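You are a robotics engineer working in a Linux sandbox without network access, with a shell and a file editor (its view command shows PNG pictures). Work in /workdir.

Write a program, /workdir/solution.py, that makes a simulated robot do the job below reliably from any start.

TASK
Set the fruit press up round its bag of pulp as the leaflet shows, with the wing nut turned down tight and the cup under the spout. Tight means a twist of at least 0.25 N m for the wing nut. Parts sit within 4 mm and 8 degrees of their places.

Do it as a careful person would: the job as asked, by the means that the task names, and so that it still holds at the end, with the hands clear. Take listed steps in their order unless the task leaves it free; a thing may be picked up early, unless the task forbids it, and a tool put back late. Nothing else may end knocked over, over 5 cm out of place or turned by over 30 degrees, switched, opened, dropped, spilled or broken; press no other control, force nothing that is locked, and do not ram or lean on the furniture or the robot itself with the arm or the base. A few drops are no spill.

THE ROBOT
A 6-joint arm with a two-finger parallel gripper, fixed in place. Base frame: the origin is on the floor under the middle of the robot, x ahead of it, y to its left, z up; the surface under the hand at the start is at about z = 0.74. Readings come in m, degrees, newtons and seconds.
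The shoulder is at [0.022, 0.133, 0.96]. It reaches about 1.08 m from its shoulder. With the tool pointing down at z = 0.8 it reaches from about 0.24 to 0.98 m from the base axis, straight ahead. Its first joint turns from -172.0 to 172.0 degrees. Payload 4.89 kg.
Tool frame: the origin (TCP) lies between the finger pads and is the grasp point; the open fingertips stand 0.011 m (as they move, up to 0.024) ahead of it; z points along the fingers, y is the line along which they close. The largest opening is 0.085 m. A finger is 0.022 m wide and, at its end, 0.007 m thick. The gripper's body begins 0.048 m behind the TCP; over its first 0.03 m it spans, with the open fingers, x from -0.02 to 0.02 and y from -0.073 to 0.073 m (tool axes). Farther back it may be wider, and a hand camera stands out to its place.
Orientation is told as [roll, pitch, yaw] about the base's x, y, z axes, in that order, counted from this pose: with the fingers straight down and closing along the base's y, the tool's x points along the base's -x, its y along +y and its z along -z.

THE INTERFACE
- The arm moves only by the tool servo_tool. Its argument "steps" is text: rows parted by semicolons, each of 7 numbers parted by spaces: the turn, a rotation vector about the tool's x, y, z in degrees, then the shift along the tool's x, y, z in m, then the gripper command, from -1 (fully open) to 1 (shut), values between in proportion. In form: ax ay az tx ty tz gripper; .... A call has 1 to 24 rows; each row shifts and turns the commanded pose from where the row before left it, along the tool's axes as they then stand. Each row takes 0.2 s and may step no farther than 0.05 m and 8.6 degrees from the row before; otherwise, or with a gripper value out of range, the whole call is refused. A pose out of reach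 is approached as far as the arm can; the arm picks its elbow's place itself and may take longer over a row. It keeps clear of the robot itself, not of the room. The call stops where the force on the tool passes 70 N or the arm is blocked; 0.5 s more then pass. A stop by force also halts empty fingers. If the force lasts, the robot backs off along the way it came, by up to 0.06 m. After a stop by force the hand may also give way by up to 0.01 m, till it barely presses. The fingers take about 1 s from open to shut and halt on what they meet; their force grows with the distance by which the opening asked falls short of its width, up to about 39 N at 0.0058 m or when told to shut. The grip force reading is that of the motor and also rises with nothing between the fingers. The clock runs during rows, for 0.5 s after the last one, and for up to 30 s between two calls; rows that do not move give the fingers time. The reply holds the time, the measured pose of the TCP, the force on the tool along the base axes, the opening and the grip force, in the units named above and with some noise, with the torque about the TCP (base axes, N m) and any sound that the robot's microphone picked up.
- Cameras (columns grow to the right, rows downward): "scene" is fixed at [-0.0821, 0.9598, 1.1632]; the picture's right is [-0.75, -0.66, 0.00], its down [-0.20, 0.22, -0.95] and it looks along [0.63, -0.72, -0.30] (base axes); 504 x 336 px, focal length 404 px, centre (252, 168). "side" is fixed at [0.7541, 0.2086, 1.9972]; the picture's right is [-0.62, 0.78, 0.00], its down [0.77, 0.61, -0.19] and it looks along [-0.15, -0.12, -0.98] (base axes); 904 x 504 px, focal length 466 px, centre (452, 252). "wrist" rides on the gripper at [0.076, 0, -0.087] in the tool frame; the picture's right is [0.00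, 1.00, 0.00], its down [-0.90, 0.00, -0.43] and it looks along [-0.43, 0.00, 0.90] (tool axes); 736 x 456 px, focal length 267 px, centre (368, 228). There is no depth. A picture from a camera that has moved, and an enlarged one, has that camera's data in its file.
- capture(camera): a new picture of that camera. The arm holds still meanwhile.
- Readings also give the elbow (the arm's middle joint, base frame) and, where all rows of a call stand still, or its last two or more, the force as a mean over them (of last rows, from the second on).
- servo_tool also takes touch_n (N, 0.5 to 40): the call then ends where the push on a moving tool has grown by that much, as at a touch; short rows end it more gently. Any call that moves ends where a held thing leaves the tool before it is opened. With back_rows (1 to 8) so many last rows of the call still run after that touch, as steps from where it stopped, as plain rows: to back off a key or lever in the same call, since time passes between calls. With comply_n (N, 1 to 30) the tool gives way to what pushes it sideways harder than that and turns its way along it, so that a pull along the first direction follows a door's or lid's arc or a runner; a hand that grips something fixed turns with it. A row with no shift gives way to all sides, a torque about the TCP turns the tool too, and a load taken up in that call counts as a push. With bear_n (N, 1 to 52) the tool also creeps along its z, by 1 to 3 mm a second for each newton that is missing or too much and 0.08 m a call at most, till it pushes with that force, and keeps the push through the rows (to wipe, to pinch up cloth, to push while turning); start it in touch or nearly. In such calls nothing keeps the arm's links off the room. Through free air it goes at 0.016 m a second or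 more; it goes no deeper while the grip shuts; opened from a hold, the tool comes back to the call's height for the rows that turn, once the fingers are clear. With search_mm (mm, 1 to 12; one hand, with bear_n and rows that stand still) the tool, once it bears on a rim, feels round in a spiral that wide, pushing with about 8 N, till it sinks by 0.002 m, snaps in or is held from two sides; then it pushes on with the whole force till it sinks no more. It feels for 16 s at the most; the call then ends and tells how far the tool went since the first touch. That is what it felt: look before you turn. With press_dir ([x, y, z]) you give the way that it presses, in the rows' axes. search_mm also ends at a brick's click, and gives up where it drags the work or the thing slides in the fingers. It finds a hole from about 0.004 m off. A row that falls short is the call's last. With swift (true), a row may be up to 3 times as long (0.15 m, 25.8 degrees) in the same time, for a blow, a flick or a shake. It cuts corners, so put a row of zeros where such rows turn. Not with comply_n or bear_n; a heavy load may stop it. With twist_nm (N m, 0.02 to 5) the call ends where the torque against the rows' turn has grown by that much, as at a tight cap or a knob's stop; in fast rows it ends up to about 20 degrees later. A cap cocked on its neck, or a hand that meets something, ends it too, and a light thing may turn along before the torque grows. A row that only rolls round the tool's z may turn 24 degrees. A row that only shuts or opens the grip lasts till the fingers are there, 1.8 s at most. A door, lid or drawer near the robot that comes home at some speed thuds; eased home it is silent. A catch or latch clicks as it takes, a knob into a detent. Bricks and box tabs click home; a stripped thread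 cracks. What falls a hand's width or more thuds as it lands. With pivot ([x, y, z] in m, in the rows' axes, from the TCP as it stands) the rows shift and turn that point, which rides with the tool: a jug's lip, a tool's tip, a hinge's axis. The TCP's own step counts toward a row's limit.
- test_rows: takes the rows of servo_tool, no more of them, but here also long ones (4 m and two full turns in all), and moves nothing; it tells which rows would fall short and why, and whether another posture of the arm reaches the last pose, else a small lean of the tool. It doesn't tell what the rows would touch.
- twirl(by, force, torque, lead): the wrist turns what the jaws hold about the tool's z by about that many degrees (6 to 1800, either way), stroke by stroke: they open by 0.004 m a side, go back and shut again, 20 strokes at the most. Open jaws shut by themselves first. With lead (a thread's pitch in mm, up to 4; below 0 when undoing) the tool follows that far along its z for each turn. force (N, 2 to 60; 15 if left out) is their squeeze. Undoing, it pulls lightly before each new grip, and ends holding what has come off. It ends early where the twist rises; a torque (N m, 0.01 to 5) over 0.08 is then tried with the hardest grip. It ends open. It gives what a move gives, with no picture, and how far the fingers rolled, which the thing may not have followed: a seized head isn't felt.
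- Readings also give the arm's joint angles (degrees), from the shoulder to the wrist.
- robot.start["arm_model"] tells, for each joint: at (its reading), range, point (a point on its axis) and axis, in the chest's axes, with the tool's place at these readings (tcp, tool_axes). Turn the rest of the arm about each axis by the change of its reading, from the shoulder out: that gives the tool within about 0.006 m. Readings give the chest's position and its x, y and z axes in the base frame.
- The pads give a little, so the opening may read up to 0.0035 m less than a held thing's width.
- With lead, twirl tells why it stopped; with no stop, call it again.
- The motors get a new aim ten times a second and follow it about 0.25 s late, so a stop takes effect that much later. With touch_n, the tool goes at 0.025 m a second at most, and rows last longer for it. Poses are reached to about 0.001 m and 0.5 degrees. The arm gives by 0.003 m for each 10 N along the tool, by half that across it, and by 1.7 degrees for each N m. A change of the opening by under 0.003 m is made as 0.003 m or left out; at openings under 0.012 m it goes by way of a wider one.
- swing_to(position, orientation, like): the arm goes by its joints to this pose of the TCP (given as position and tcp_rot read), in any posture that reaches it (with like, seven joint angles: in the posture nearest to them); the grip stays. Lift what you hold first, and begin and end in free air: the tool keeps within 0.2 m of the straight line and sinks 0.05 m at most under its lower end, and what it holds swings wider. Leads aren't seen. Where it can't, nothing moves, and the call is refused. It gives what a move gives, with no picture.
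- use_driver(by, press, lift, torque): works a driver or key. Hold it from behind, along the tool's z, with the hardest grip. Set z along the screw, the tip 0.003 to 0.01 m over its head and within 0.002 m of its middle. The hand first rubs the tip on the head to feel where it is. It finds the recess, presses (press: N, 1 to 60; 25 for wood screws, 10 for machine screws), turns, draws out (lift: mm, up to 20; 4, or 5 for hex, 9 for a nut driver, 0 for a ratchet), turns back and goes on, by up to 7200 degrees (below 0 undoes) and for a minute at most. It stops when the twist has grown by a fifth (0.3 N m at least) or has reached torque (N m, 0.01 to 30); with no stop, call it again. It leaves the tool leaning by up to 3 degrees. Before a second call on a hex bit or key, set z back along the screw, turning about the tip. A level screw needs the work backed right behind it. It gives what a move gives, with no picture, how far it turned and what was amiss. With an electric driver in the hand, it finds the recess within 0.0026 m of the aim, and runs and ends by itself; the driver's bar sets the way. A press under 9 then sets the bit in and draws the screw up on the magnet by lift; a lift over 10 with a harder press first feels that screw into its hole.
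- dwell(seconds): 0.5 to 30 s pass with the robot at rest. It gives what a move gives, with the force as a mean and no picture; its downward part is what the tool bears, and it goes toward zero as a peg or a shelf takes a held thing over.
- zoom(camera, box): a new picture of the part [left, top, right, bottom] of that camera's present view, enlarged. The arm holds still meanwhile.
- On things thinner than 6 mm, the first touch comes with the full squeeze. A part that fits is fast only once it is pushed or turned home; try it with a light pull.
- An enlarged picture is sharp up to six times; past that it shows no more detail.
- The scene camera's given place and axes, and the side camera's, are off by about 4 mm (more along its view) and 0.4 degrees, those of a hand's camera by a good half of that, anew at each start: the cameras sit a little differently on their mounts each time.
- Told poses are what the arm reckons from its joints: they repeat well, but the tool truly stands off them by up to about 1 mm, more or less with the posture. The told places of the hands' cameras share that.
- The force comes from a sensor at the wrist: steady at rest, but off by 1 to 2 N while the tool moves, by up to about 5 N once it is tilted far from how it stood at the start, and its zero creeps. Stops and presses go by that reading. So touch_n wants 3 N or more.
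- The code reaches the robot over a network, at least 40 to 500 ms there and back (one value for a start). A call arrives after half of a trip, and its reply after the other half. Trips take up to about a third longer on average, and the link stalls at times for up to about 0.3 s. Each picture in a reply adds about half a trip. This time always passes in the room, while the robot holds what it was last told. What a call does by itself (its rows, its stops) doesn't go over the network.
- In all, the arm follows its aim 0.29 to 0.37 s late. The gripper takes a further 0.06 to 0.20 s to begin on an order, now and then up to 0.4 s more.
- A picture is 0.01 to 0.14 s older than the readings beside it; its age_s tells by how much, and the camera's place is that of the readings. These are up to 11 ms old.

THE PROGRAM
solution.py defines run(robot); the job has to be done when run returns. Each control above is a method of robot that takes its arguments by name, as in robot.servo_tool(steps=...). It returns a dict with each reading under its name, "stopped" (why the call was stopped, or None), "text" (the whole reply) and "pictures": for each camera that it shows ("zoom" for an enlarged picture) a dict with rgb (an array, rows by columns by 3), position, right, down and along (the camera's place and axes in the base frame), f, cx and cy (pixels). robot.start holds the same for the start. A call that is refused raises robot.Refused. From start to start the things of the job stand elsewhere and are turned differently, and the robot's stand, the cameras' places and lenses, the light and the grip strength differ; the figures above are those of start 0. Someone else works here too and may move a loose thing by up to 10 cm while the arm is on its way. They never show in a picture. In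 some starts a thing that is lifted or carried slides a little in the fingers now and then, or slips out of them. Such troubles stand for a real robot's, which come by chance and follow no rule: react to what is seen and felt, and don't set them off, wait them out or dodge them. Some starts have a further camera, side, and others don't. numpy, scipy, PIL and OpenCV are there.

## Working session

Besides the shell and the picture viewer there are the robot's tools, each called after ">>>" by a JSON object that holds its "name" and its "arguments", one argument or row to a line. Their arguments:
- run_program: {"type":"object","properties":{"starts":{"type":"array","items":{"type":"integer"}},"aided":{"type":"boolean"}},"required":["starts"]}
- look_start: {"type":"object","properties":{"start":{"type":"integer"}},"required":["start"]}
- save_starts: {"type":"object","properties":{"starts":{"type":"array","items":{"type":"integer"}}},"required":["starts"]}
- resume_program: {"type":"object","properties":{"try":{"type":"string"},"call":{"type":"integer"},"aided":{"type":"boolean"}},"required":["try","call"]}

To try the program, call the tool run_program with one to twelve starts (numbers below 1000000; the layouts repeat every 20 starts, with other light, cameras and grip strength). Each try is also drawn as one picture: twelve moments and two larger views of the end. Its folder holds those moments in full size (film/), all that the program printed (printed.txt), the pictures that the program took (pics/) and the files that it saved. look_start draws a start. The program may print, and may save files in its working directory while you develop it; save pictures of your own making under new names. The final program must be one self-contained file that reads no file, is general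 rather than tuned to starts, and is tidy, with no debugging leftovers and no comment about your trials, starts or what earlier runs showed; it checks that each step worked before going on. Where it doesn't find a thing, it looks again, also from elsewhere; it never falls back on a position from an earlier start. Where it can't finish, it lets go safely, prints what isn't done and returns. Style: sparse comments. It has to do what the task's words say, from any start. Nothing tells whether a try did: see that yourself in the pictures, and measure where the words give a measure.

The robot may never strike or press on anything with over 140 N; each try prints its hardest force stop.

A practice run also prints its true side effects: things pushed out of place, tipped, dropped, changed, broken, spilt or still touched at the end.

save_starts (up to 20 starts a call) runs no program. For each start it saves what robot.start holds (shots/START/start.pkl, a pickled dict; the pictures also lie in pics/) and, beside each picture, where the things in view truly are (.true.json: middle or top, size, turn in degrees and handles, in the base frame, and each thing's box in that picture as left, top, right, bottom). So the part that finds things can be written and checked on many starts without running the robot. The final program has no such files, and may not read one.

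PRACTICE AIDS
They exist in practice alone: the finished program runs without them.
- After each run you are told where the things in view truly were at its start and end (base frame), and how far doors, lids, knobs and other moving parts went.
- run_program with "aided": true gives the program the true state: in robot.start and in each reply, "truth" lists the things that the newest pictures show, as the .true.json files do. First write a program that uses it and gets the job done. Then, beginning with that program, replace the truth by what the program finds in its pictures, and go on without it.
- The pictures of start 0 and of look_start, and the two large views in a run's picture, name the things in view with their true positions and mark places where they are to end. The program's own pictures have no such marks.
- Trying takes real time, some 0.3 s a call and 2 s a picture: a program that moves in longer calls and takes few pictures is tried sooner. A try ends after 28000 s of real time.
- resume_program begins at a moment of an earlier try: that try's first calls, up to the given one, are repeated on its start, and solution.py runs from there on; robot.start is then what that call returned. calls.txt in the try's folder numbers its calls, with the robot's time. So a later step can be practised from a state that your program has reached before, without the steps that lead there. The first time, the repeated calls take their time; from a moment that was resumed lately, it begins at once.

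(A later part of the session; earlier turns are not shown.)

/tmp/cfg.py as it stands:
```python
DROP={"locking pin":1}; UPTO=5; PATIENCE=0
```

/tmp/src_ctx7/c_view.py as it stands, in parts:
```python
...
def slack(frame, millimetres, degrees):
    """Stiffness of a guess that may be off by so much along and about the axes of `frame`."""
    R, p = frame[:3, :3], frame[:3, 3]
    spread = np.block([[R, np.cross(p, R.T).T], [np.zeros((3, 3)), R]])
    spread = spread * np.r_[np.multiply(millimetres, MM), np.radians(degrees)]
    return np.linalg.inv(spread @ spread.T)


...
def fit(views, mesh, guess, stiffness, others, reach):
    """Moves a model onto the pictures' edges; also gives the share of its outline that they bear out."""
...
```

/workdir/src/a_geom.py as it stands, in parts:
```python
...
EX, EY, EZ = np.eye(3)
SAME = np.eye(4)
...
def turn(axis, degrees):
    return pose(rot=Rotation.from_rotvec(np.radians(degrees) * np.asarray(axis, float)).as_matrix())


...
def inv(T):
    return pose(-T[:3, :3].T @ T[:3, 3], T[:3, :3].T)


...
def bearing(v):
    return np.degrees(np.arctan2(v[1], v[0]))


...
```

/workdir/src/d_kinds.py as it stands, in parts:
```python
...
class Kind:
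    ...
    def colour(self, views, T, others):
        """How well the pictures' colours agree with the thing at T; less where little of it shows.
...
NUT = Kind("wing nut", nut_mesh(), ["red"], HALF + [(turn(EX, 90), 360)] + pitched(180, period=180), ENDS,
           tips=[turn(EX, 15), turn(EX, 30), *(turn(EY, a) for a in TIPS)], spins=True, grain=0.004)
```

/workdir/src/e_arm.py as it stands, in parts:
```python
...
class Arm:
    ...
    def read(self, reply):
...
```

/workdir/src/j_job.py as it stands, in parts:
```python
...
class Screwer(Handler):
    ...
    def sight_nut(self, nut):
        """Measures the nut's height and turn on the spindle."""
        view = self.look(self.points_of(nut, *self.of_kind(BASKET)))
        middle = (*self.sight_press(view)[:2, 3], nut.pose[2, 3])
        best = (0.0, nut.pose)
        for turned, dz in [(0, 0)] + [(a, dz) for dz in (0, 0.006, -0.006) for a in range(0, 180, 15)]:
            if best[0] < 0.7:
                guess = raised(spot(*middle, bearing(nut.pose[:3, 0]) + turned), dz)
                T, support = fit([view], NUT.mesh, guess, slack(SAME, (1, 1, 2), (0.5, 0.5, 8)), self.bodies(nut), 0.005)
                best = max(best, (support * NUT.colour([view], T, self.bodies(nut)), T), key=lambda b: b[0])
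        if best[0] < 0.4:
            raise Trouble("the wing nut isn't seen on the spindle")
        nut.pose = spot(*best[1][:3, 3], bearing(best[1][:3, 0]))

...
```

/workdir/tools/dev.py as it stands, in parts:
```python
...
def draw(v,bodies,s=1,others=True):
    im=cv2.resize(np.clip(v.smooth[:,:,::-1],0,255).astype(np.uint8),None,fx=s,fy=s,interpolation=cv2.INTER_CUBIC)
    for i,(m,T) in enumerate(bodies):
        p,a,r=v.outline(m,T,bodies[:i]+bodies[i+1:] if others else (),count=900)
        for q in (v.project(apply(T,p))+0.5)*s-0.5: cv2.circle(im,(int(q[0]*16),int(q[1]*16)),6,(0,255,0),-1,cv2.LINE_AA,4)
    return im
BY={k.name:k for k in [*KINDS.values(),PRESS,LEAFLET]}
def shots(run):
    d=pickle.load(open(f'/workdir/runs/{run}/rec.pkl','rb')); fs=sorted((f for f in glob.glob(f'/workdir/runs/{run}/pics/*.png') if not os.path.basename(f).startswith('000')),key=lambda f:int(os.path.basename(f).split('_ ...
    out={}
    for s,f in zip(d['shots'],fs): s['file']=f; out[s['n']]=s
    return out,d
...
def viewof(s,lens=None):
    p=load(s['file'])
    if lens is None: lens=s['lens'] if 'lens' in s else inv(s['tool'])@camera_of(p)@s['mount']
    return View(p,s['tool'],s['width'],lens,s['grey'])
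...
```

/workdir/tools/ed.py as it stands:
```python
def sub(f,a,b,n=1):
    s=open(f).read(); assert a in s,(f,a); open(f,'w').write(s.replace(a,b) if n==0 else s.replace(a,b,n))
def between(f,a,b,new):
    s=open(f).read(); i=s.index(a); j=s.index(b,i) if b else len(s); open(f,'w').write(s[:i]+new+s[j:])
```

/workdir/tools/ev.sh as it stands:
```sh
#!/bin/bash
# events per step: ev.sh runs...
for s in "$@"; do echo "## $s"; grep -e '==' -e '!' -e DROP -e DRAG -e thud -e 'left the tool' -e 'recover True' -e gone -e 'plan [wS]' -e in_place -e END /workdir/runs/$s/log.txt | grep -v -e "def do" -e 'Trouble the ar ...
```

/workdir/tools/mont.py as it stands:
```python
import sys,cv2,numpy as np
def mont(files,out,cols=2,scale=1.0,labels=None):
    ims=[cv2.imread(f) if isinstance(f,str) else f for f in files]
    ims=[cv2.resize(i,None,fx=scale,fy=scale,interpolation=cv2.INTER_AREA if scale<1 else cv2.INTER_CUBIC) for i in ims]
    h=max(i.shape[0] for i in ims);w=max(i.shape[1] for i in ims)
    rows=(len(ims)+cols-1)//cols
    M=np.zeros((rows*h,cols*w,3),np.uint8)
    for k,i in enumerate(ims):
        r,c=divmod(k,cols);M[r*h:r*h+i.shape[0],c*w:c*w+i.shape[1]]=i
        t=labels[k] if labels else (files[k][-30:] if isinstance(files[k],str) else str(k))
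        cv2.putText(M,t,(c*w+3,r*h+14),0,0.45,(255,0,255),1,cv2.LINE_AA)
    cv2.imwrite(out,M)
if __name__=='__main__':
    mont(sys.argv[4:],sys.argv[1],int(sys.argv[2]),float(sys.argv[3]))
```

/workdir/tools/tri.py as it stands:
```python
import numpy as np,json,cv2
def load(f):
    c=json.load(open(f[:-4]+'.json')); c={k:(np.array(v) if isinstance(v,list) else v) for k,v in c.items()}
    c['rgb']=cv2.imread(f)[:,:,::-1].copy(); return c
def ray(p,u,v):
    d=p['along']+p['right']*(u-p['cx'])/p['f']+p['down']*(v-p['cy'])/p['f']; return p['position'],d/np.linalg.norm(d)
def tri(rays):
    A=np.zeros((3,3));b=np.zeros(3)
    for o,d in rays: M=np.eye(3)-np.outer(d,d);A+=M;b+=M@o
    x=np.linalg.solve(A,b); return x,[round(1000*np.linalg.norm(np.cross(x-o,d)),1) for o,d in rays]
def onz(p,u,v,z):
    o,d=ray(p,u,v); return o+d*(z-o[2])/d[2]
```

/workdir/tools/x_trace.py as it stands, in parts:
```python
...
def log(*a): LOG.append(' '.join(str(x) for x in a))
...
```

>>> {"name": "run_program", "arguments": {
  "starts": [60,61,62,63,64,65,66,67,68,69,70,71],
  "aided": true
}}

```text
start 60: the program ran to its end; ended at 1098 s after 466 calls; force stops 0; side effects: none; picture: runs/022_start60/film.png
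truly, at the start (base frame, m): basket half middle [0.672, 0.354, 0.784], turned -5.0 degrees; locking pin middle [0.457, -0.119, 0.769], turned -99.0 degrees; half moon plate middle [0.67, -0.09, 0.753], turned 86.0 degrees; basket half middle [0.45, 0.302, 0.784], turned 93.0 degrees; locking pin middle [0.464, -0.076, 0.769], turned -99.0 degrees; half moon plate middle [0.56, -0.114, 0.753], turned -87.0 degrees; press block middle [0.593, -0.422, 0.75], turned -148.0 degrees; press block middle [0.567, -0.36, 0.75], turned -175.0 degrees; press block middle [0.483, -0.221, 0.75], turned 8.0 degrees; press block middle [0.707, -0.239, 0.75], turned -146.0 degrees; pressure disc middle [0.754, 0.546, 0.749], turned -73.0 degrees; thrust washer middle [0.612, -0.222, 0.744], turned -156.0 degrees; enamel cup middle [0.489, 0.529, 0.761], turned -62.0 degrees; wing nut middle [0.5, 0.631, 0.753], turned -27.0 degrees; pin holder middle [0.46, -0.097, 0.752], turned -99.0 degrees
truly, at the end (base frame, m): basket half middle [0.669, 0.1, 0.85], turned -90.0 degrees; locking pin middle [0.631, 0.016, 0.886], turned 91.0 degrees; half moon plate middle [0.662, 0.101, 0.873], turned -90.0 degrees; basket half middle [0.592, 0.1, 0.85], turned 90.0 degrees; locking pin middle [0.631, 0.184, 0.886], turned 90.0 degrees; half moon plate middle [0.598, 0.099, 0.873], turned 90.0 degrees; press block middle [0.605, 0.099, 0.916], turned -90.0 degrees; press block middle [0.655, 0.1, 0.916], turned -90.0 degrees; press block middle [0.63, 0.076, 0.896], turned 1.0 degrees; press block middle [0.631, 0.125, 0.896], turned -180.0 degrees; pressure disc middle [0.63, 0.1, 0.935], turned 48.0 degrees; thrust washer middle [0.63, 0.1, 0.948], turned -122.0 degrees; enamel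 cup middle [0.48, 0.1, 0.771], turned -99.0 degrees; wing nut middle [0.63, 0.1, 0.966], turned -37.0 degrees; pin holder middle [0.46, -0.097, 0.752], turned -99.0 degrees
troubles: 1

start 61: the program ran to its end; ended at 1166 s after 495 calls; force stops 0; side effects: none; picture: runs/022_start61/film.png
truly, at the start (base frame, m): basket half middle [0.711, 0.294, 0.784], turned 66.0 degrees; locking pin middle [0.457, -0.206, 0.769], turned -95.0 degrees; half moon plate middle [0.639, -0.204, 0.753], turned -101.0 degrees; basket half middle [0.561, 0.269, 0.784], turned -92.0 degrees; locking pin middle [0.461, -0.163, 0.769], turned -95.0 degrees; half moon plate middle [0.545, -0.18, 0.753], turned -86.0 degrees; press block middle [0.413, -0.395, 0.75], turned -76.0 degrees; press block middle [0.557, -0.335, 0.75], turned -176.0 degrees; press block middle [0.504, -0.409, 0.75], turned 117.0 degrees; press block middle [0.702, -0.341, 0.75], turned 70.0 degrees; pressure disc middle [0.6, 0.463, 0.749], turned 94.0 degrees; thrust washer middle [0.687, -0.451, 0.744], turned 173.0 degrees; enamel cup middle [0.622, 0.577, 0.761], turned 98.0 degrees; wing nut middle [0.41, 0.316, 0.753], turned 66.0 degrees; pin holder middle [0.459, -0.184, 0.752], turned -95.0 degrees
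truly, at the end (base frame, m): basket half middle [0.591, 0.051, 0.85], turned 90.0 degrees; locking pin middle [0.631, -0.033, 0.886], turned -90.0 degrees; half moon plate middle [0.598, 0.051, 0.873], turned 90.0 degrees; basket half middle [0.67, 0.051, 0.85], turned -90.0 degrees; locking pin middle [0.63, 0.134, 0.886], turned 90.0 degrees; half moon plate middle [0.663, 0.05, 0.873], turned -91.0 degrees; press block middle [0.606, 0.049, 0.916], turned 89.0 degrees; press block middle [0.63, 0.074, 0.896], turned 179.0 degrees; press block middle [0.656, 0.05, 0.916], turned -90.0 degrees; press block middle [0.63, 0.025, 0.896], turned 179.0 degrees; pressure disc middle [0.63, 0.049, 0.935], turned 47.0 degrees; thrust washer middle [0.63, 0.05, 0.948], turned -158.0 degrees; enamel cup middle [0.48, 0.05, 0.771], turned 52.0 degrees; wing nut middle [0.63, 0.05, 0.966], turned -58.0 degrees; pin holder middle [0.459, -0.184, 0.752], turned -95.0 degrees
troubles: 1

start 62: the program ran to its end; ended at 1637 s after 673 calls; force stops 0; side effects: none; picture: runs/022_start62/film.png
truly, at the start (base frame, m): basket half middle [0.914, 0.241, 0.784], turned 90.0 degrees; locking pin middle [0.541, -0.182, 0.769], turned -89.0 degrees; half moon plate middle [0.767, -0.121, 0.753], turned -12.0 degrees; basket half middle [0.697, 0.298, 0.784], turned -61.0 degrees; locking pin middle [0.54, -0.138, 0.769], turned -89.0 degrees; half moon plate middle [0.64, -0.142, 0.753], turned -94.0 degrees; press block middle [0.555, -0.269, 0.75], turned -96.0 degrees; press block middle [0.629, -0.336, 0.75], turned -64.0 degrees; press block middle [0.722, -0.361, 0.75], turned -86.0 degrees; press block middle [0.766, -0.217, 0.75],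 turned 148.0 degrees; pressure disc middle [0.749, 0.513, 0.749], turned 162.0 degrees; thrust washer middle [0.799, -0.434, 0.744], turned 21.0 degrees; enamel cup middle [0.585, 0.511, 0.761], turned -57.0 degrees; wing nut middle [0.555, 0.281, 0.753], turned -111.0 degrees; pin holder middle [0.541, -0.16, 0.752], turned -89.0 degrees
truly, at the end (base frame, m): basket half middle [0.691, 0.049, 0.85], turned 90.0 degrees; locking pin middle [0.73, -0.033, 0.886], turned -90.0 degrees; half moon plate middle [0.762, 0.05, 0.873], turned -90.0 degrees; basket half middle [0.769, 0.05, 0.85], turned -90.0 degrees; locking pin middle [0.73, 0.133, 0.886], turned 90.0 degrees; half moon plate middle [0.698, 0.05, 0.873], turned 91.0 degrees; press block middle [0.731, 0.025, 0.896], turned 0.0 degrees; press block middle [0.755, 0.049, 0.916], turned -90.0 degrees; press block middle [0.706, 0.05, 0.916], turned 89.0 degrees; press block middle [0.731, 0.075, 0.896], turned 179.0 degrees; pressure disc middle [0.73, 0.05, 0.935], turned 133.0 degrees; thrust washer middle [0.73, 0.05, 0.948], turned 52.0 degrees; enamel cup middle [0.58, 0.05, 0.771], turned -100.0 degrees; wing nut middle [0.73, 0.05, 0.966], turned 123.0 degrees; pin holder middle [0.54, -0.16, 0.752], turned -89.0 degrees
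troubles: 6

start 63: the program ran to its end; ended at 1122 s after 454 calls; force stops 0; side effects: none; picture: runs/022_start63/film.png
truly, at the start (base frame, m): basket half middle [0.85, 0.228, 0.784], turned -52.0 degrees; locking pin middle [0.609, -0.214, 0.769], turned -93.0 degrees; half moon plate middle [0.856, -0.154, 0.753], turned -55.0 degrees; basket half middle [0.7, 0.22, 0.784], turned -91.0 degrees; locking pin middle [0.611, -0.17, 0.769], turned -93.0 degrees; half moon plate middle [0.72, -0.214, 0.753], turned -103.0 degrees; press block middle [0.882, -0.33, 0.75], turned -32.0 degrees; press block middle [0.666, -0.345, 0.75], turned -79.0 degrees; press block middle [0.725, -0.491, 0.75], turned -50.0 degrees; press block middle [0.796, -0.38, 0.75], turned -77.0 degrees; pressure disc middle [0.752, 0.396, 0.749], turned 103.0 degrees; thrust washer middle [0.583, -0.282, 0.744], turned 145.0 degrees; enamel cup middle [0.745, 0.486, 0.761], turned -164.0 degrees; wing nut middle [0.602, 0.364, 0.753], turned 70.0 degrees; pin holder middle [0.61, -0.192, 0.752], turned -93.0 degrees
truly, at the end (base frame, m): basket half middle [0.741, 0.0, 0.85], turned 90.0 degrees; locking pin middle [0.78, -0.084, 0.886], turned -91.0 degrees; half moon plate middle [0.813, 0.0, 0.873], turned -89.0 degrees; basket half middle [0.82, 0.0, 0.85], turned -90.0 degrees; locking pin middle [0.781, 0.083, 0.886], turned 89.0 degrees; half moon plate middle [0.748, -0.001, 0.873], turned 90.0 degrees; press block middle [0.78, 0.025, 0.896], turned -1.0 degrees; press block middle [0.78, -0.025, 0.896], turned 0.0 degrees; press block middle [0.755, -0.002, 0.916], turned 90.0 degrees; press block middle [0.805, 0.0, 0.916], turned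 -90.0 degrees; pressure disc middle [0.781, 0.0, 0.935], turned 69.0 degrees; thrust washer middle [0.779, 0.001, 0.948], turned 178.0 degrees; enamel cup middle [0.63, 0.0, 0.771], turned 168.0 degrees; wing nut middle [0.78, 0.0, 0.966], turned -59.0 degrees; pin holder middle [0.61, -0.192, 0.752], turned -93.0 degrees
troubles: 0

start 64: the program ran to its end; ended at 1116 s after 478 calls; force stops 0; side effects: none; picture: runs/022_start64/film.png
truly, at the start (base frame, m): basket half middle [0.832, 0.42, 0.784], turned 158.0 degrees; locking pin middle [0.567, -0.047, 0.769], turned -60.0 degrees; half moon plate middle [0.769, -0.045, 0.753], turned -15.0 degrees; basket half middle [0.664, 0.385, 0.784], turned -102.0 degrees; locking pin middle [0.545, -0.009, 0.769], turned -60.0 degrees; half moon plate middle [0.651, -0.065, 0.753], turned -90.0 degrees; press block middle [0.802, -0.212, 0.75], turned -84.0 degrees; press block middle [0.681, -0.197, 0.75], turned 23.0 degrees; press block middle [0.555, -0.226, 0.75], turned -84.0 degrees; press block middle [0.682, -0.282, 0.75], turned -141.0 degrees; pressure disc middle [0.646, 0.572, 0.749], turned -174.0 degrees; thrust washer middle [0.511, 0.064, 0.744], turned -69.0 degrees; enamel cup middle [0.546, 0.562, 0.761], turned -87.0 degrees; wing nut middle [0.536, 0.353, 0.753], turned -108.0 degrees; pin holder middle [0.556, -0.028, 0.752], turned -60.0 degrees
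truly, at the end (base frame, m): basket half middle [0.692, 0.151, 0.85], turned 90.0 degrees; locking pin middle [0.73, 0.067, 0.886], turned 89.0 degrees; half moon plate middle [0.762, 0.15, 0.873], turned -90.0 degrees; basket half middle [0.769, 0.15, 0.85], turned -90.0 degrees; locking pin middle [0.73, 0.235, 0.886], turned 89.0 degrees; half moon plate middle [0.699, 0.151, 0.873], turned 90.0 degrees; press block middle [0.73, 0.125, 0.896], turned 0.0 degrees; press block middle [0.731, 0.175, 0.896], turned 0.0 degrees; press block middle [0.755, 0.15, 0.916], turned 90.0 degrees; press block middle [0.706, 0.15, 0.916], turned -90.0 degrees; pressure disc middle [0.731, 0.15, 0.935], turned 150.0 degrees; thrust washer middle [0.73, 0.15, 0.948], turned -68.0 degrees; enamel cup middle [0.58, 0.151, 0.771], turned -88.0 degrees; wing nut middle [0.73, 0.15, 0.966], turned 125.0 degrees; pin holder middle [0.557, -0.028, 0.752], turned -59.0 degrees
troubles: 1

start 65: the program ran to its end; ended at 1102 s after 486 calls; force stops 0; side effects: none; picture: runs/022_start65/film.png
truly, at the start (base frame, m): basket half middle [0.687, -0.532, 0.784], turned -30.0 degrees; locking pin middle [0.098, -0.528, 0.769], turned -134.0 degrees; half moon plate middle [0.254, -0.691, 0.753], turned 138.0 degrees; basket half middle [0.637, -0.221, 0.784], turned -125.0 degrees; locking pin middle [0.129, -0.496, 0.769], turned -134.0 degrees; half moon plate middle [0.166, -0.593, 0.753], turned -134.0 degrees; press block middle [0.046, -0.603, 0.75], turned 133.0 degrees; press block middle [-0.022, -0.701, 0.75], turned -29.0 degrees; press block middle [0.11, -0.726, 0.75], turned -152.0 degrees; press block middle [0.055, -0.836, 0.75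], turned -150.0 degrees; pressure disc middle [0.606, -0.086, 0.749], turned -36.0 degrees; thrust washer middle [-0.066, -0.761, 0.744], turned -15.0 degrees; enamel cup middle [0.443, -0.187, 0.761], turned 110.0 degrees; wing nut middle [0.338, -0.27, 0.753], turned -147.0 degrees; pin holder middle [0.113, -0.512, 0.752], turned -134.0 degrees
truly, at the end (base frame, m): basket half middle [0.403, -0.544, 0.85], turned -135.0 degrees; locking pin middle [0.316, -0.575, 0.886], turned -136.0 degrees; half moon plate middle [0.398, -0.538, 0.873], turned -135.0 degrees; basket half middle [0.347, -0.488, 0.85], turned 45.0 degrees; locking pin middle [0.435, -0.457, 0.886], turned -136.0 degrees; half moon plate middle [0.352, -0.493, 0.873], turned 45.0 degrees; press block middle [0.393, -0.499, 0.896], turned 135.0 degrees; press block middle [0.392, -0.534, 0.916], turned -135.0 degrees; press block middle [0.358, -0.535, 0.896], turned -44.0 degrees; press block middle [0.358, -0.5, 0.916], turned 45.0 degrees; pressure disc middle [0.375, -0.517, 0.935], turned -83.0 degrees; thrust washer middle [0.374, -0.517, 0.948], turned 16.0 degrees; enamel cup middle [0.27, -0.41, 0.771], turned 80.0 degrees; wing nut middle [0.375, -0.516, 0.966], turned 94.0 degrees; pin holder middle [0.113, -0.512, 0.752], turned -134.0 degrees
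troubles: 1

start 66: the program ran to its end; ended at 1496 s after 534 calls; force stops 0; side effects: none; picture: runs/022_start66/film.png
truly, at the start (base frame, m): basket half middle [0.677, 0.28, 0.784], turned 8.0 degrees; locking pin middle [0.454, -0.157, 0.769], turned -87.0 degrees; half moon plate middle [0.661, -0.2, 0.753], turned -80.0 degrees; basket half middle [0.521, 0.242, 0.784], turned 92.0 degrees; locking pin middle [0.451, -0.113, 0.769], turned -87.0 degrees; half moon plate middle [0.553, -0.173, 0.753], turned -89.0 degrees; press block middle [0.441, -0.257, 0.75], turned -22.0 degrees; press block middle [0.474, -0.389, 0.75], turned 97.0 degrees; press block middle [0.552, -0.336, 0.75], turned -25.0 degrees; press block middle [0.671, -0.398, 0.75], turned 173.0 degrees; pressure disc middle [0.619, 0.442, 0.749], turned -1.0 degrees; thrust washer middle [0.557, -0.417, 0.744], turned -99.0 degrees; enamel cup middle [0.486, 0.504, 0.761], turned -135.0 degrees; wing nut middle [0.434, 0.296, 0.753], turned -80.0 degrees
truly, at the end (base frame, m): basket half middle [0.59, 0.049, 0.85], turned 90.0 degrees; locking pin middle [0.629, -0.034, 0.886], turned -88.0 degrees; half moon plate middle [0.595, 0.05, 0.873], turned 91.0 degrees; basket half middle [0.67, 0.05, 0.85], turned -90.0 degrees; locking pin middle [0.631, 0.133, 0.886], turned 91.0 degrees; half moon plate middle [0.662, 0.048, 0.873], turned -90.0 degrees; press block middle [0.63, 0.075, 0.896], turned 0.0 degrees; press block middle [0.606, 0.049, 0.916], turned -91.0 degrees; press block middle [0.63, 0.026, 0.896], turned 0.0 degrees; press block middle [0.655, 0.05, 0.916], turned -90.0 degrees; pressure disc middle [0.631, 0.049, 0.935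], turned -31.0 degrees; thrust washer middle [0.63, 0.049, 0.948], turned -69.0 degrees; enamel cup middle [0.48, 0.05, 0.771], turned 180.0 degrees; wing nut middle [0.63, 0.05, 0.966], turned 124.0 degrees; pin holder middle [0.452, -0.135, 0.752], turned -87.0 degrees
troubles: 2

start 67: the program ran to its end; ended at 1064 s after 462 calls; force stops 0; side effects: none; picture: runs/022_start67/film.png
truly, at the start (base frame, m): basket half middle [0.733, 0.543, 0.784], turned 89.0 degrees; locking pin middle [0.504, -0.064, 0.769], turned -97.0 degrees; half moon plate middle [0.693, -0.081, 0.753], turned -87.0 degrees; basket half middle [0.606, 0.396, 0.784], turned -87.0 degrees; locking pin middle [0.509, -0.02, 0.769], turned -97.0 degrees; half moon plate middle [0.608, -0.075, 0.753], turned -93.0 degrees; press block middle [0.491, -0.367, 0.75], turned 16.0 degrees; press block middle [0.588, -0.205, 0.75], turned 175.0 degrees; press block middle [0.733, -0.221, 0.75], turned -77.0 degrees; press block middle [0.791, -0.041, 0.75], turned 99.0 degrees; pressure disc middle [0.731, 0.332, 0.749], turned 49.0 degrees; thrust washer middle [0.533, -0.15, 0.744], turned 88.0 degrees; enamel cup middle [0.572, 0.577, 0.761], turned -156.0 degrees; wing nut middle [0.488, 0.375, 0.753], turned -80.0 degrees; pin holder middle [0.507, -0.042, 0.752], turned -97.0 degrees
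truly, at the end (base frame, m): basket half middle [0.642, 0.15, 0.85], turned 90.0 degrees; locking pin middle [0.681, 0.067, 0.886], turned 90.0 degrees; half moon plate middle [0.712, 0.149, 0.873], turned -90.0 degrees; basket half middle [0.719, 0.15, 0.85], turned -90.0 degrees; locking pin middle [0.679, 0.233, 0.886], turned -90.0 degrees; half moon plate middle [0.648, 0.149, 0.873], turned 89.0 degrees; press block middle [0.656, 0.15, 0.916], turned 91.0 degrees; press block middle [0.681, 0.125, 0.896], turned -180.0 degrees; press block middle [0.704, 0.149, 0.916], turned 90.0 degrees; press block middle [0.681, 0.175, 0.896], turned -179.0 degrees; pressure disc middle [0.679, 0.15, 0.935], turned 34.0 degrees; thrust washer middle [0.679, 0.15, 0.948], turned 118.0 degrees; enamel cup middle [0.53, 0.15, 0.771], turned -180.0 degrees; wing nut middle [0.68, 0.15, 0.966], turned 141.0 degrees; pin holder middle [0.507, -0.042, 0.752], turned -97.0 degrees
troubles: 0

start 68: the program ran to its end; ended at 1405 s after 523 calls; force stops 0; side effects: none; picture: runs/022_start68/film.png
truly, at the start (base frame, m): basket half middle [0.82, 0.345, 0.784], turned -95.0 degrees; locking pin middle [0.545, -0.105, 0.769], turned -90.0 degrees; half moon plate middle [0.783, -0.124, 0.753], turned -105.0 degrees; basket half middle [0.694, 0.347, 0.784], turned -111.0 degrees; locking pin middle [0.545, -0.061, 0.769], turned -90.0 degrees; half moon plate middle [0.651, -0.168, 0.753], turned 7.0 degrees; press block middle [0.558, -0.353, 0.75], turned -11.0 degrees; press block middle [0.758, -0.327, 0.75], turned 138.0 degrees; press block middle [0.668, -0.291, 0.75], turned -62.0 degrees; press block middle [0.675, -0.065,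 0.75], turned 170.0 degrees; pressure disc middle [0.807, 0.508, 0.749], turned -85.0 degrees; thrust washer middle [0.554, -0.277, 0.744], turned 133.0 degrees; enamel cup middle [0.586, 0.532, 0.761], turned 18.0 degrees; wing nut middle [0.579, 0.338, 0.753], turned 85.0 degrees; pin holder middle [0.545, -0.083, 0.752], turned -90.0 degrees
truly, at the end (base frame, m): basket half middle [0.691, 0.101, 0.85], turned 90.0 degrees; locking pin middle [0.73, 0.017, 0.886], turned 90.0 degrees; half moon plate middle [0.762, 0.101, 0.873], turned -91.0 degrees; basket half middle [0.769, 0.1, 0.85], turned -90.0 degrees; locking pin middle [0.73, 0.184, 0.886], turned 89.0 degrees; half moon plate middle [0.698, 0.1, 0.873], turned 91.0 degrees; press block middle [0.705, 0.1, 0.916], turned 91.0 degrees; press block middle [0.755, 0.1, 0.916], turned -89.0 degrees; press block middle [0.73, 0.075, 0.896], turned 0.0 degrees; press block middle [0.73, 0.125, 0.896], turned 180.0 degrees; pressure disc middle [0.729, 0.099, 0.935], turned 56.0 degrees; thrust washer middle [0.729, 0.1, 0.948], turned -179.0 degrees; enamel cup middle [0.58, 0.1, 0.771], turned -28.0 degrees; wing nut middle [0.73, 0.1, 0.966], turned -44.0 degrees; pin holder middle [0.545, -0.083, 0.752], turned -90.0 degrees
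troubles: 2

start 69: the program ran to its end; ended at 1296 s after 543 calls; force stops 0; side effects: none; picture: runs/022_start69/film.png
truly, at the start (base frame, m): basket half middle [0.728, 0.338, 0.784], turned 12.0 degrees; locking pin middle [0.296, -0.081, 0.769], turned -79.0 degrees; half moon plate middle [0.558, -0.02, 0.753], turned -6.0 degrees; basket half middle [0.45, 0.41, 0.784], turned 84.0 degrees; locking pin middle [0.287, -0.037, 0.769], turned -79.0 degrees; half moon plate middle [0.393, -0.052, 0.753], turned -76.0 degrees; press block middle [0.492, -0.194, 0.75], turned 74.0 degrees; press block middle [0.597, -0.16, 0.75], turned 94.0 degrees; press block middle [0.381, -0.312, 0.75], turned -16.0 degrees; press block middle [0.602, -0.335, 0.75], turned -115.0 degrees; pressure disc middle [0.406, 0.619, 0.749], turned -146.0 degrees; thrust washer middle [0.382, -0.181, 0.744], turned -166.0 degrees; enamel cup middle [0.295, 0.614, 0.761], turned 67.0 degrees; wing nut middle [0.294, 0.478, 0.753], turned -57.0 degrees
truly, at the end (base frame, m): basket half middle [0.441, 0.151, 0.85], turned 90.0 degrees; locking pin middle [0.48, 0.067, 0.886], turned 89.0 degrees; half moon plate middle [0.512, 0.149, 0.873], turned -90.0 degrees; basket half middle [0.519, 0.15, 0.85], turned -90.0 degrees; locking pin middle [0.48, 0.235, 0.886], turned 90.0 degrees; half moon plate middle [0.448, 0.15, 0.873], turned 90.0 degrees; press block middle [0.481, 0.125, 0.896], turned 180.0 degrees; press block middle [0.48, 0.175, 0.896], turned -180.0 degrees; press block middle [0.504, 0.15, 0.916], turned 90.0 degrees; press block middle [0.456, 0.151, 0.916], turned -91.0 degrees; pressure disc middle [0.481, 0.15, 0.935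], turned 169.0 degrees; thrust washer middle [0.48, 0.15, 0.948], turned -124.0 degrees; enamel cup middle [0.33, 0.15, 0.771], turned 20.0 degrees; wing nut middle [0.48, 0.15, 0.966], turned 123.0 degrees; pin holder middle [0.291, -0.059, 0.752], turned -79.0 degrees
troubles: 2

start 70: the program ran to its end; ended at 1064 s after 459 calls; force stops 0; side effects: none; picture: runs/022_start70/film.png
truly, at the start (base frame, m): basket half middle [0.894, 0.212, 0.784], turned 93.0 degrees; locking pin middle [0.517, -0.147, 0.769], turned -93.0 degrees; half moon plate middle [0.734, -0.15, 0.753], turned -90.0 degrees; basket half middle [0.67, 0.316, 0.784], turned 89.0 degrees; locking pin middle [0.519, -0.103, 0.769], turned -93.0 degrees; half moon plate middle [0.611, -0.137, 0.753], turned -89.0 degrees; press block middle [0.588, -0.434, 0.75], turned 49.0 degrees; press block middle [0.709, -0.297, 0.75], turned -65.0 degrees; press block middle [0.611, -0.317, 0.75], turned 102.0 degrees; press block middle [0.712, -0.422, 0.75], turned 157.0 degrees; pressure disc middle [0.769, 0.433, 0.749], turned 63.0 degrees; thrust washer middle [0.545, -0.284, 0.744], turned -157.0 degrees; enamel cup middle [0.588, 0.558, 0.761], turned 35.0 degrees; wing nut middle [0.506, 0.322, 0.753], turned 180.0 degrees; pin holder middle [0.518, -0.125, 0.752], turned -93.0 degrees
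truly, at the end (base frame, m): basket half middle [0.642, 0.05, 0.85], turned 90.0 degrees; locking pin middle [0.68, -0.034, 0.886], turned -89.0 degrees; half moon plate middle [0.648, 0.049, 0.873], turned 90.0 degrees; basket half middle [0.72, 0.05, 0.85], turned -90.0 degrees; locking pin middle [0.682, 0.134, 0.886], turned 90.0 degrees; half moon plate middle [0.713, 0.05, 0.873], turned -91.0 degrees; press block middle [0.655, 0.05, 0.916], turned 89.0 degrees; press block middle [0.681, 0.075, 0.896], turned -1.0 degrees; press block middle [0.681, 0.025, 0.896], turned 179.0 degrees; press block middle [0.705, 0.05, 0.916], turned -91.0 degrees; pressure disc middle [0.681, 0.05, 0.935], turned 32.0 degrees; thrust washer middle [0.68, 0.049, 0.948], turned -126.0 degrees; enamel cup middle [0.531, 0.05, 0.771], turned -2.0 degrees; wing nut middle [0.68, 0.05, 0.966], turned 119.0 degrees; pin holder middle [0.519, -0.125, 0.752], turned -92.0 degrees
troubles: 0

start 71: the program ran to its end; ended at 1277 s after 495 calls; force stops 0; side effects: none; picture: runs/022_start71/film.png
truly, at the start (base frame, m): basket half middle [0.874, 0.198, 0.784], turned -78.0 degrees; locking pin middle [0.562, -0.155, 0.769], turned -99.0 degrees; half moon plate middle [0.797, -0.178, 0.753], turned 50.0 degrees; basket half middle [0.743, 0.324, 0.784], turned -98.0 degrees; locking pin middle [0.569, -0.111, 0.769], turned -99.0 degrees; half moon plate middle [0.649, -0.184, 0.753], turned -87.0 degrees; press block middle [0.785, -0.458, 0.75], turned 147.0 degrees; press block middle [0.549, -0.231, 0.75], turned -180.0 degrees; press block middle [0.651, -0.337, 0.75], turned 97.0 degrees; press block middle [0.816, -0.314, 0.75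], turned -85.0 degrees; pressure disc middle [0.601, 0.576, 0.749], turned 172.0 degrees; thrust washer middle [0.513, -0.037, 0.744], turned 17.0 degrees; enamel cup middle [0.633, 0.377, 0.761], turned 11.0 degrees; wing nut middle [0.543, 0.258, 0.753], turned -97.0 degrees
truly, at the end (base frame, m): basket half middle [0.768, 0.051, 0.85], turned -90.0 degrees; locking pin middle [0.73, -0.032, 0.886], turned -90.0 degrees; half moon plate middle [0.762, 0.052, 0.873], turned -90.0 degrees; basket half middle [0.691, 0.051, 0.85], turned 90.0 degrees; locking pin middle [0.729, 0.134, 0.886], turned 90.0 degrees; half moon plate middle [0.698, 0.052, 0.873], turned 90.0 degrees; press block middle [0.705, 0.049, 0.916], turned -91.0 degrees; press block middle [0.731, 0.074, 0.896], turned 179.0 degrees; press block middle [0.755, 0.051, 0.916], turned -90.0 degrees; press block middle [0.73, 0.024, 0.896], turned 180.0 degrees; pressure disc middle [0.73, 0.05, 0.935], turned 123.0 degrees; thrust washer middle [0.73, 0.051, 0.948], turned 22.0 degrees; enamel cup middle [0.58, 0.05, 0.771], turned -14.0 degrees; wing nut middle [0.73, 0.05, 0.966], turned 126.0 degrees; pin holder middle [0.565, -0.133, 0.752], turned -99.0 degrees
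troubles: 1
```

```bash
cd /workdir; bash tools/ev.sh $(ls runs | grep ^022) | sed -E 's/the arm stopped in row [0-9]+: //; s/DRAG [^|]*/DRAG /; s/ at\[[^]]*\]//g; s/half moon |press |thrust |locking |pressure //g' | grep -e '##' -e '!' -e LEFT -e gone -e SPARE -e thud -e yes | grep -v '^== [0-9]* wing nut | w32 bite8 lean [0-9/]* | [0-9]* LEFT z 24[0-9.]*$' | cut -c1-210; for r in runs/022*; do echo -n "${r#runs/022_start}:"; grep push_wings $r/log.txt | awk '{printf "%s%s ",substr($3,1,1),$4}'; done; ls runs/022_start60; cat runs/022_start60/printed.txt | tail -5 | cut -c1-300
```

```text
## 022_start60
== 294 wing nut | w32 bite8 lean 0/0 | ! 437 sight_nut the wing nut isn't seen on the spindle
## 022_start61
== 255 disc | w34 bite4 lean 0/0 | 263 LEFT z 61.8 | found [31,-413,9]r0+0T[1,0,-0]tilt0
## 022_start62
== 212 back upper block | w20 bite6 lean 10/10 | 223 LEFT z 123.9 | found [-92,161,10]r0+0T[-0,0,0]tilt0
== 254 back upper block | w20 bite6 lean 10/10 | 264 LEFT z 129.4 | found [-113,142,10]r0+0T[1,0,0]tilt180
== 316 front upper block | w20 bite6 lean 10/10 | 326 LEFT z 48.2 | found [47,343,10]r0+0T[0,0,-0]tilt0
== 350 front upper block | w20 bite6 lean 10/10 | 360 LEFT z 58.7 | found [48,347,10]r0+0T[0,-1,-0]tilt0
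== 424 washer | w38 bite3 lean 0/0 | 433 LEFT z 54.3 | found [-70,483,5]r0+0T[-0,-0,-1]tilt0
== 456 washer | w38 bite3 lean 0/0 | 464 LEFT z 54.3 | found [-67,485,5]r0+0T[-0,-0,-1]tilt0
## 022_start63
## 022_start64
== 31 cup | w56.2 bite8 lean 0/0 | ! 35 pick the cup has moved | found [184,-345,23]r0+0T[-1,-0,-2]tilt0
## 022_start65
== 230 front upper block | w20 bite6 lean 10/10 | ! 235 pick the block has moved | found [56,463,10]r0+0T[0,0,0]tilt0
## 022_start66
== 52 back basket half | w10.1 bite17 lean 20/20 | 60 LEFT z 184.8 | 72 review gone ['basket half'] | found [-38,-241,44]r0+0T[-1,-1,0]tilt0 | found [121,-149,44]r0+0T[0,1,0]tilt0
== 219 left lower block | w20 bite6 lean 10/10 | ! 224 pick the block has moved | found [100,290,10]r0+0T[-1,-0,-0]tilt0
## 022_start67
## 022_start68
== 33 cup | w56.2 bite8 lean 0/0 | 42 LEFT z 135.5 | found [52,-254,21]r0+0T[0,0,-0]tilt0
== 305 washer | w38 bite3 lean 0/0 | 314 LEFT z 55.3 | found [177,383,5]r0+0T[1,-1,-1]tilt0
## 022_start69
== 55 back basket half | w10.1 bite17 lean 20/20 | ! 71 aim the basket half has slid too far
== 193 front plate | w15 bite4 lean 20/20 | 202 LEFT z 130.6 | found [1,200,13]r0+0T[1,-0,0]tilt0
## 022_start70
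## 022_start71
== 54 back basket half | w10.1 bite17 lean 20/20 | ! 58 pick the basket half has moved | found [-224,-90,44]r0+0T[0,-1,0]tilt0
60:TM0.67 61:TM0.73 62:TM0.73 63:TM0.8 64:TM0.73 65:TM0.82 66:TM0.65 67:TM0.68 68:TM0.82 69:TM0.78 70:TM0.89 71:TM0.69 calls.txt
film
film.png
log.txt
pics
printed.txt
rec.pkl
solution.py
troubles: 1
```

```bash
cd /workdir; export OMP_NUM_THREADS=1; sed -n '/== 294/,$p' runs/022_start60/log.txt | grep -e straddle -e '!' -e push | awk '{$2="";print}' | tr -d ' ' | tail -9 | tr '\n' ' '; python3 - <<'EOF'
exec(open('/workdir/tools/dev.py').read())
S,d=shots('022_start60'); ks=[k for k in sorted(S) if 425<=k<=445]; print(ks)
ims=[draw(viewof(S[k]),[(BY[n].mesh,T) for n,T in S[k]['things'] if n=='wing nut']) for k in ks[:3]]
cv2.imwrite('/workdir/v/m.png',cv2.resize(np.hstack(ims),None,fx=.6,fy=.6,interpolation=cv2.INTER_AREA))
EOF
```

```text
380nut[0.5,0.2,218.7]w47.5j-59.8 390nut[0.4,0.1,217.9]w47.5j-60.2 400nut[0.5,0.2,216.7]w47.5j-60.2 410nut[0.4,0.0,215.8]w47.5j-60.3 420nut[0.6,-0.1,215.0]w47.5j-59.7 430nut[0.5,-0.1,213.8]w47.5j-59.9 !sight_nutTroublethewingnutisn'tseenonthespindle 445nut[0.5,0.2,213.5]w60.5j10.8 460TrueM0.67 [429, 437, 441, 444]
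```

View /workdir/v/m.png

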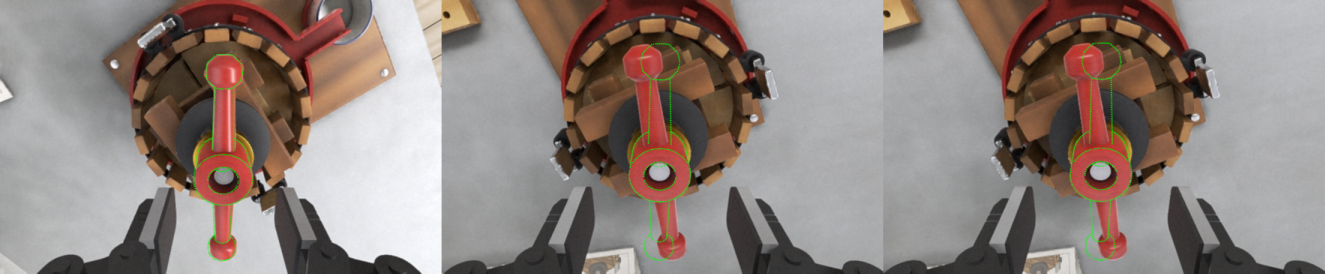

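```bash
cd /workdir; export OMP_NUM_THREADS=1; cat > tools/nuts.py <<'EOF'
exec(open('/workdir/tools/dev.py').read())
for run in sys.argv[1:]:
    run,*sel=run.split(':'); S,d=shots(run); ns=[int(l.split()[0])-1 for l in open(f'/workdir/runs/{run}/log.txt') if ' straddle nut' in l]; out=[]
    for n in (map(int,sel[0].split(',')) if sel else ns[-3:-1]):
        s=S[max(k for k in S if k<=n)]; v=viewof(s); T0=[T for nm,T in s['things'] if nm=='wing nut'][0]; oth=[(BY[nm].mesh,T) for nm,T in s['things'] if nm!='wing nut']
        for a in ((0,-11,15,165) if sel else (0,)):
            T,sup=fit([v],NUT.mesh,T0@turn(EZ,a),slack(SAME,(1,1,2),(.5,.5,8)),oth,.005); out.append(f'{sup:.2f}*{NUT.colour([v],T,oth):.2f}'+(f'@{bearing((inv(T0)@T)[:3,0]):.0f}' if sel else ''))
    print(run[-2:],*out,end=' | ')
EOF
python3 tools/nuts.py 022_start60:429,437,441; echo; python3 tools/nuts.py $(ls runs | grep -e ^022 -e ^018)
```

```text
60 0.92*0.96@0 0.58*0.57@-12 0.57*0.48@15 0.59*0.55@166 0.55*0.72@-0 0.55*0.44@-10 0.57*0.75@14 0.51*0.42@166 0.55*0.72@-0 0.54*0.44@-10 0.57*0.80@13 0.49*0.41@166 | 
10 0.94*0.98 0.93*0.95 | 16 0.91*0.98 0.90*0.94 | 40 0.89*0.98 0.92*0.96 | 42 0.92*0.97 0.94*0.95 | 43 0.96*0.97 0.93*0.95 | 44 0.92*0.97 0.92*0.95 | 45 0.96*0.98 0.96*0.94 | 47 0.90*0.98 0.90*0.95 | 49 0.93*0.98 0.94*0.97 | 58 0.95*0.94 0.96*0.94 | t6 0.96*0.98 0.96*0.95 | t8 0.91*0.97 0.93*0.95 | 60 0.93*0.97 0.92*0.96 | 61 0.92*0.97 0.91*0.95 | 62 0.98*0.95 0.96*0.94 | 63 0.93*0.98 0.92*0.96 | 64 0.90*0.98 0.86*0.96 | 65 0.93*0.98 0.95*0.95 | 66 0.92*0.97 0.93*0.95 | 67 0.96*0.94 0.94*0.94 | 68 0.95*0.95 0.95*0.95 | 69 0.94*0.97 0.96*0.94 | 70 0.94*0.95 0.96*0.94 | 71 0.95*0.96 0.94*0.94 | 
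```

```bash
cd /workdir; python3 - <<'EOF'
exec(open('tools/ed.py').read())
sub('src/j_job.py',"for turned, dz in [(0, 0)] + [(a, dz) for dz in (0, 0.006, -0.006) for a in range(0, 180, 15)]:","for dz, turned in product((0, 0.006, -0.006), sorted(range(-90, 90, 5), key=abs)):")
EOF
echo 'DROP={"cup":.3,"basket half":.45,"half moon plate":.3,"press block":.15,"pressure disc":.4,"thrust washer":.4,"wing nut":.4}; UPTO=15; PATIENCE=1' > /tmp/cfg.py; python3 tools/build.py tools/x_trace.py /tmp/cfg.py tools/x_drop.py; python3 -c "import ast;ast.parse(open('solution.py').read())"
```

```text
(no output)
```

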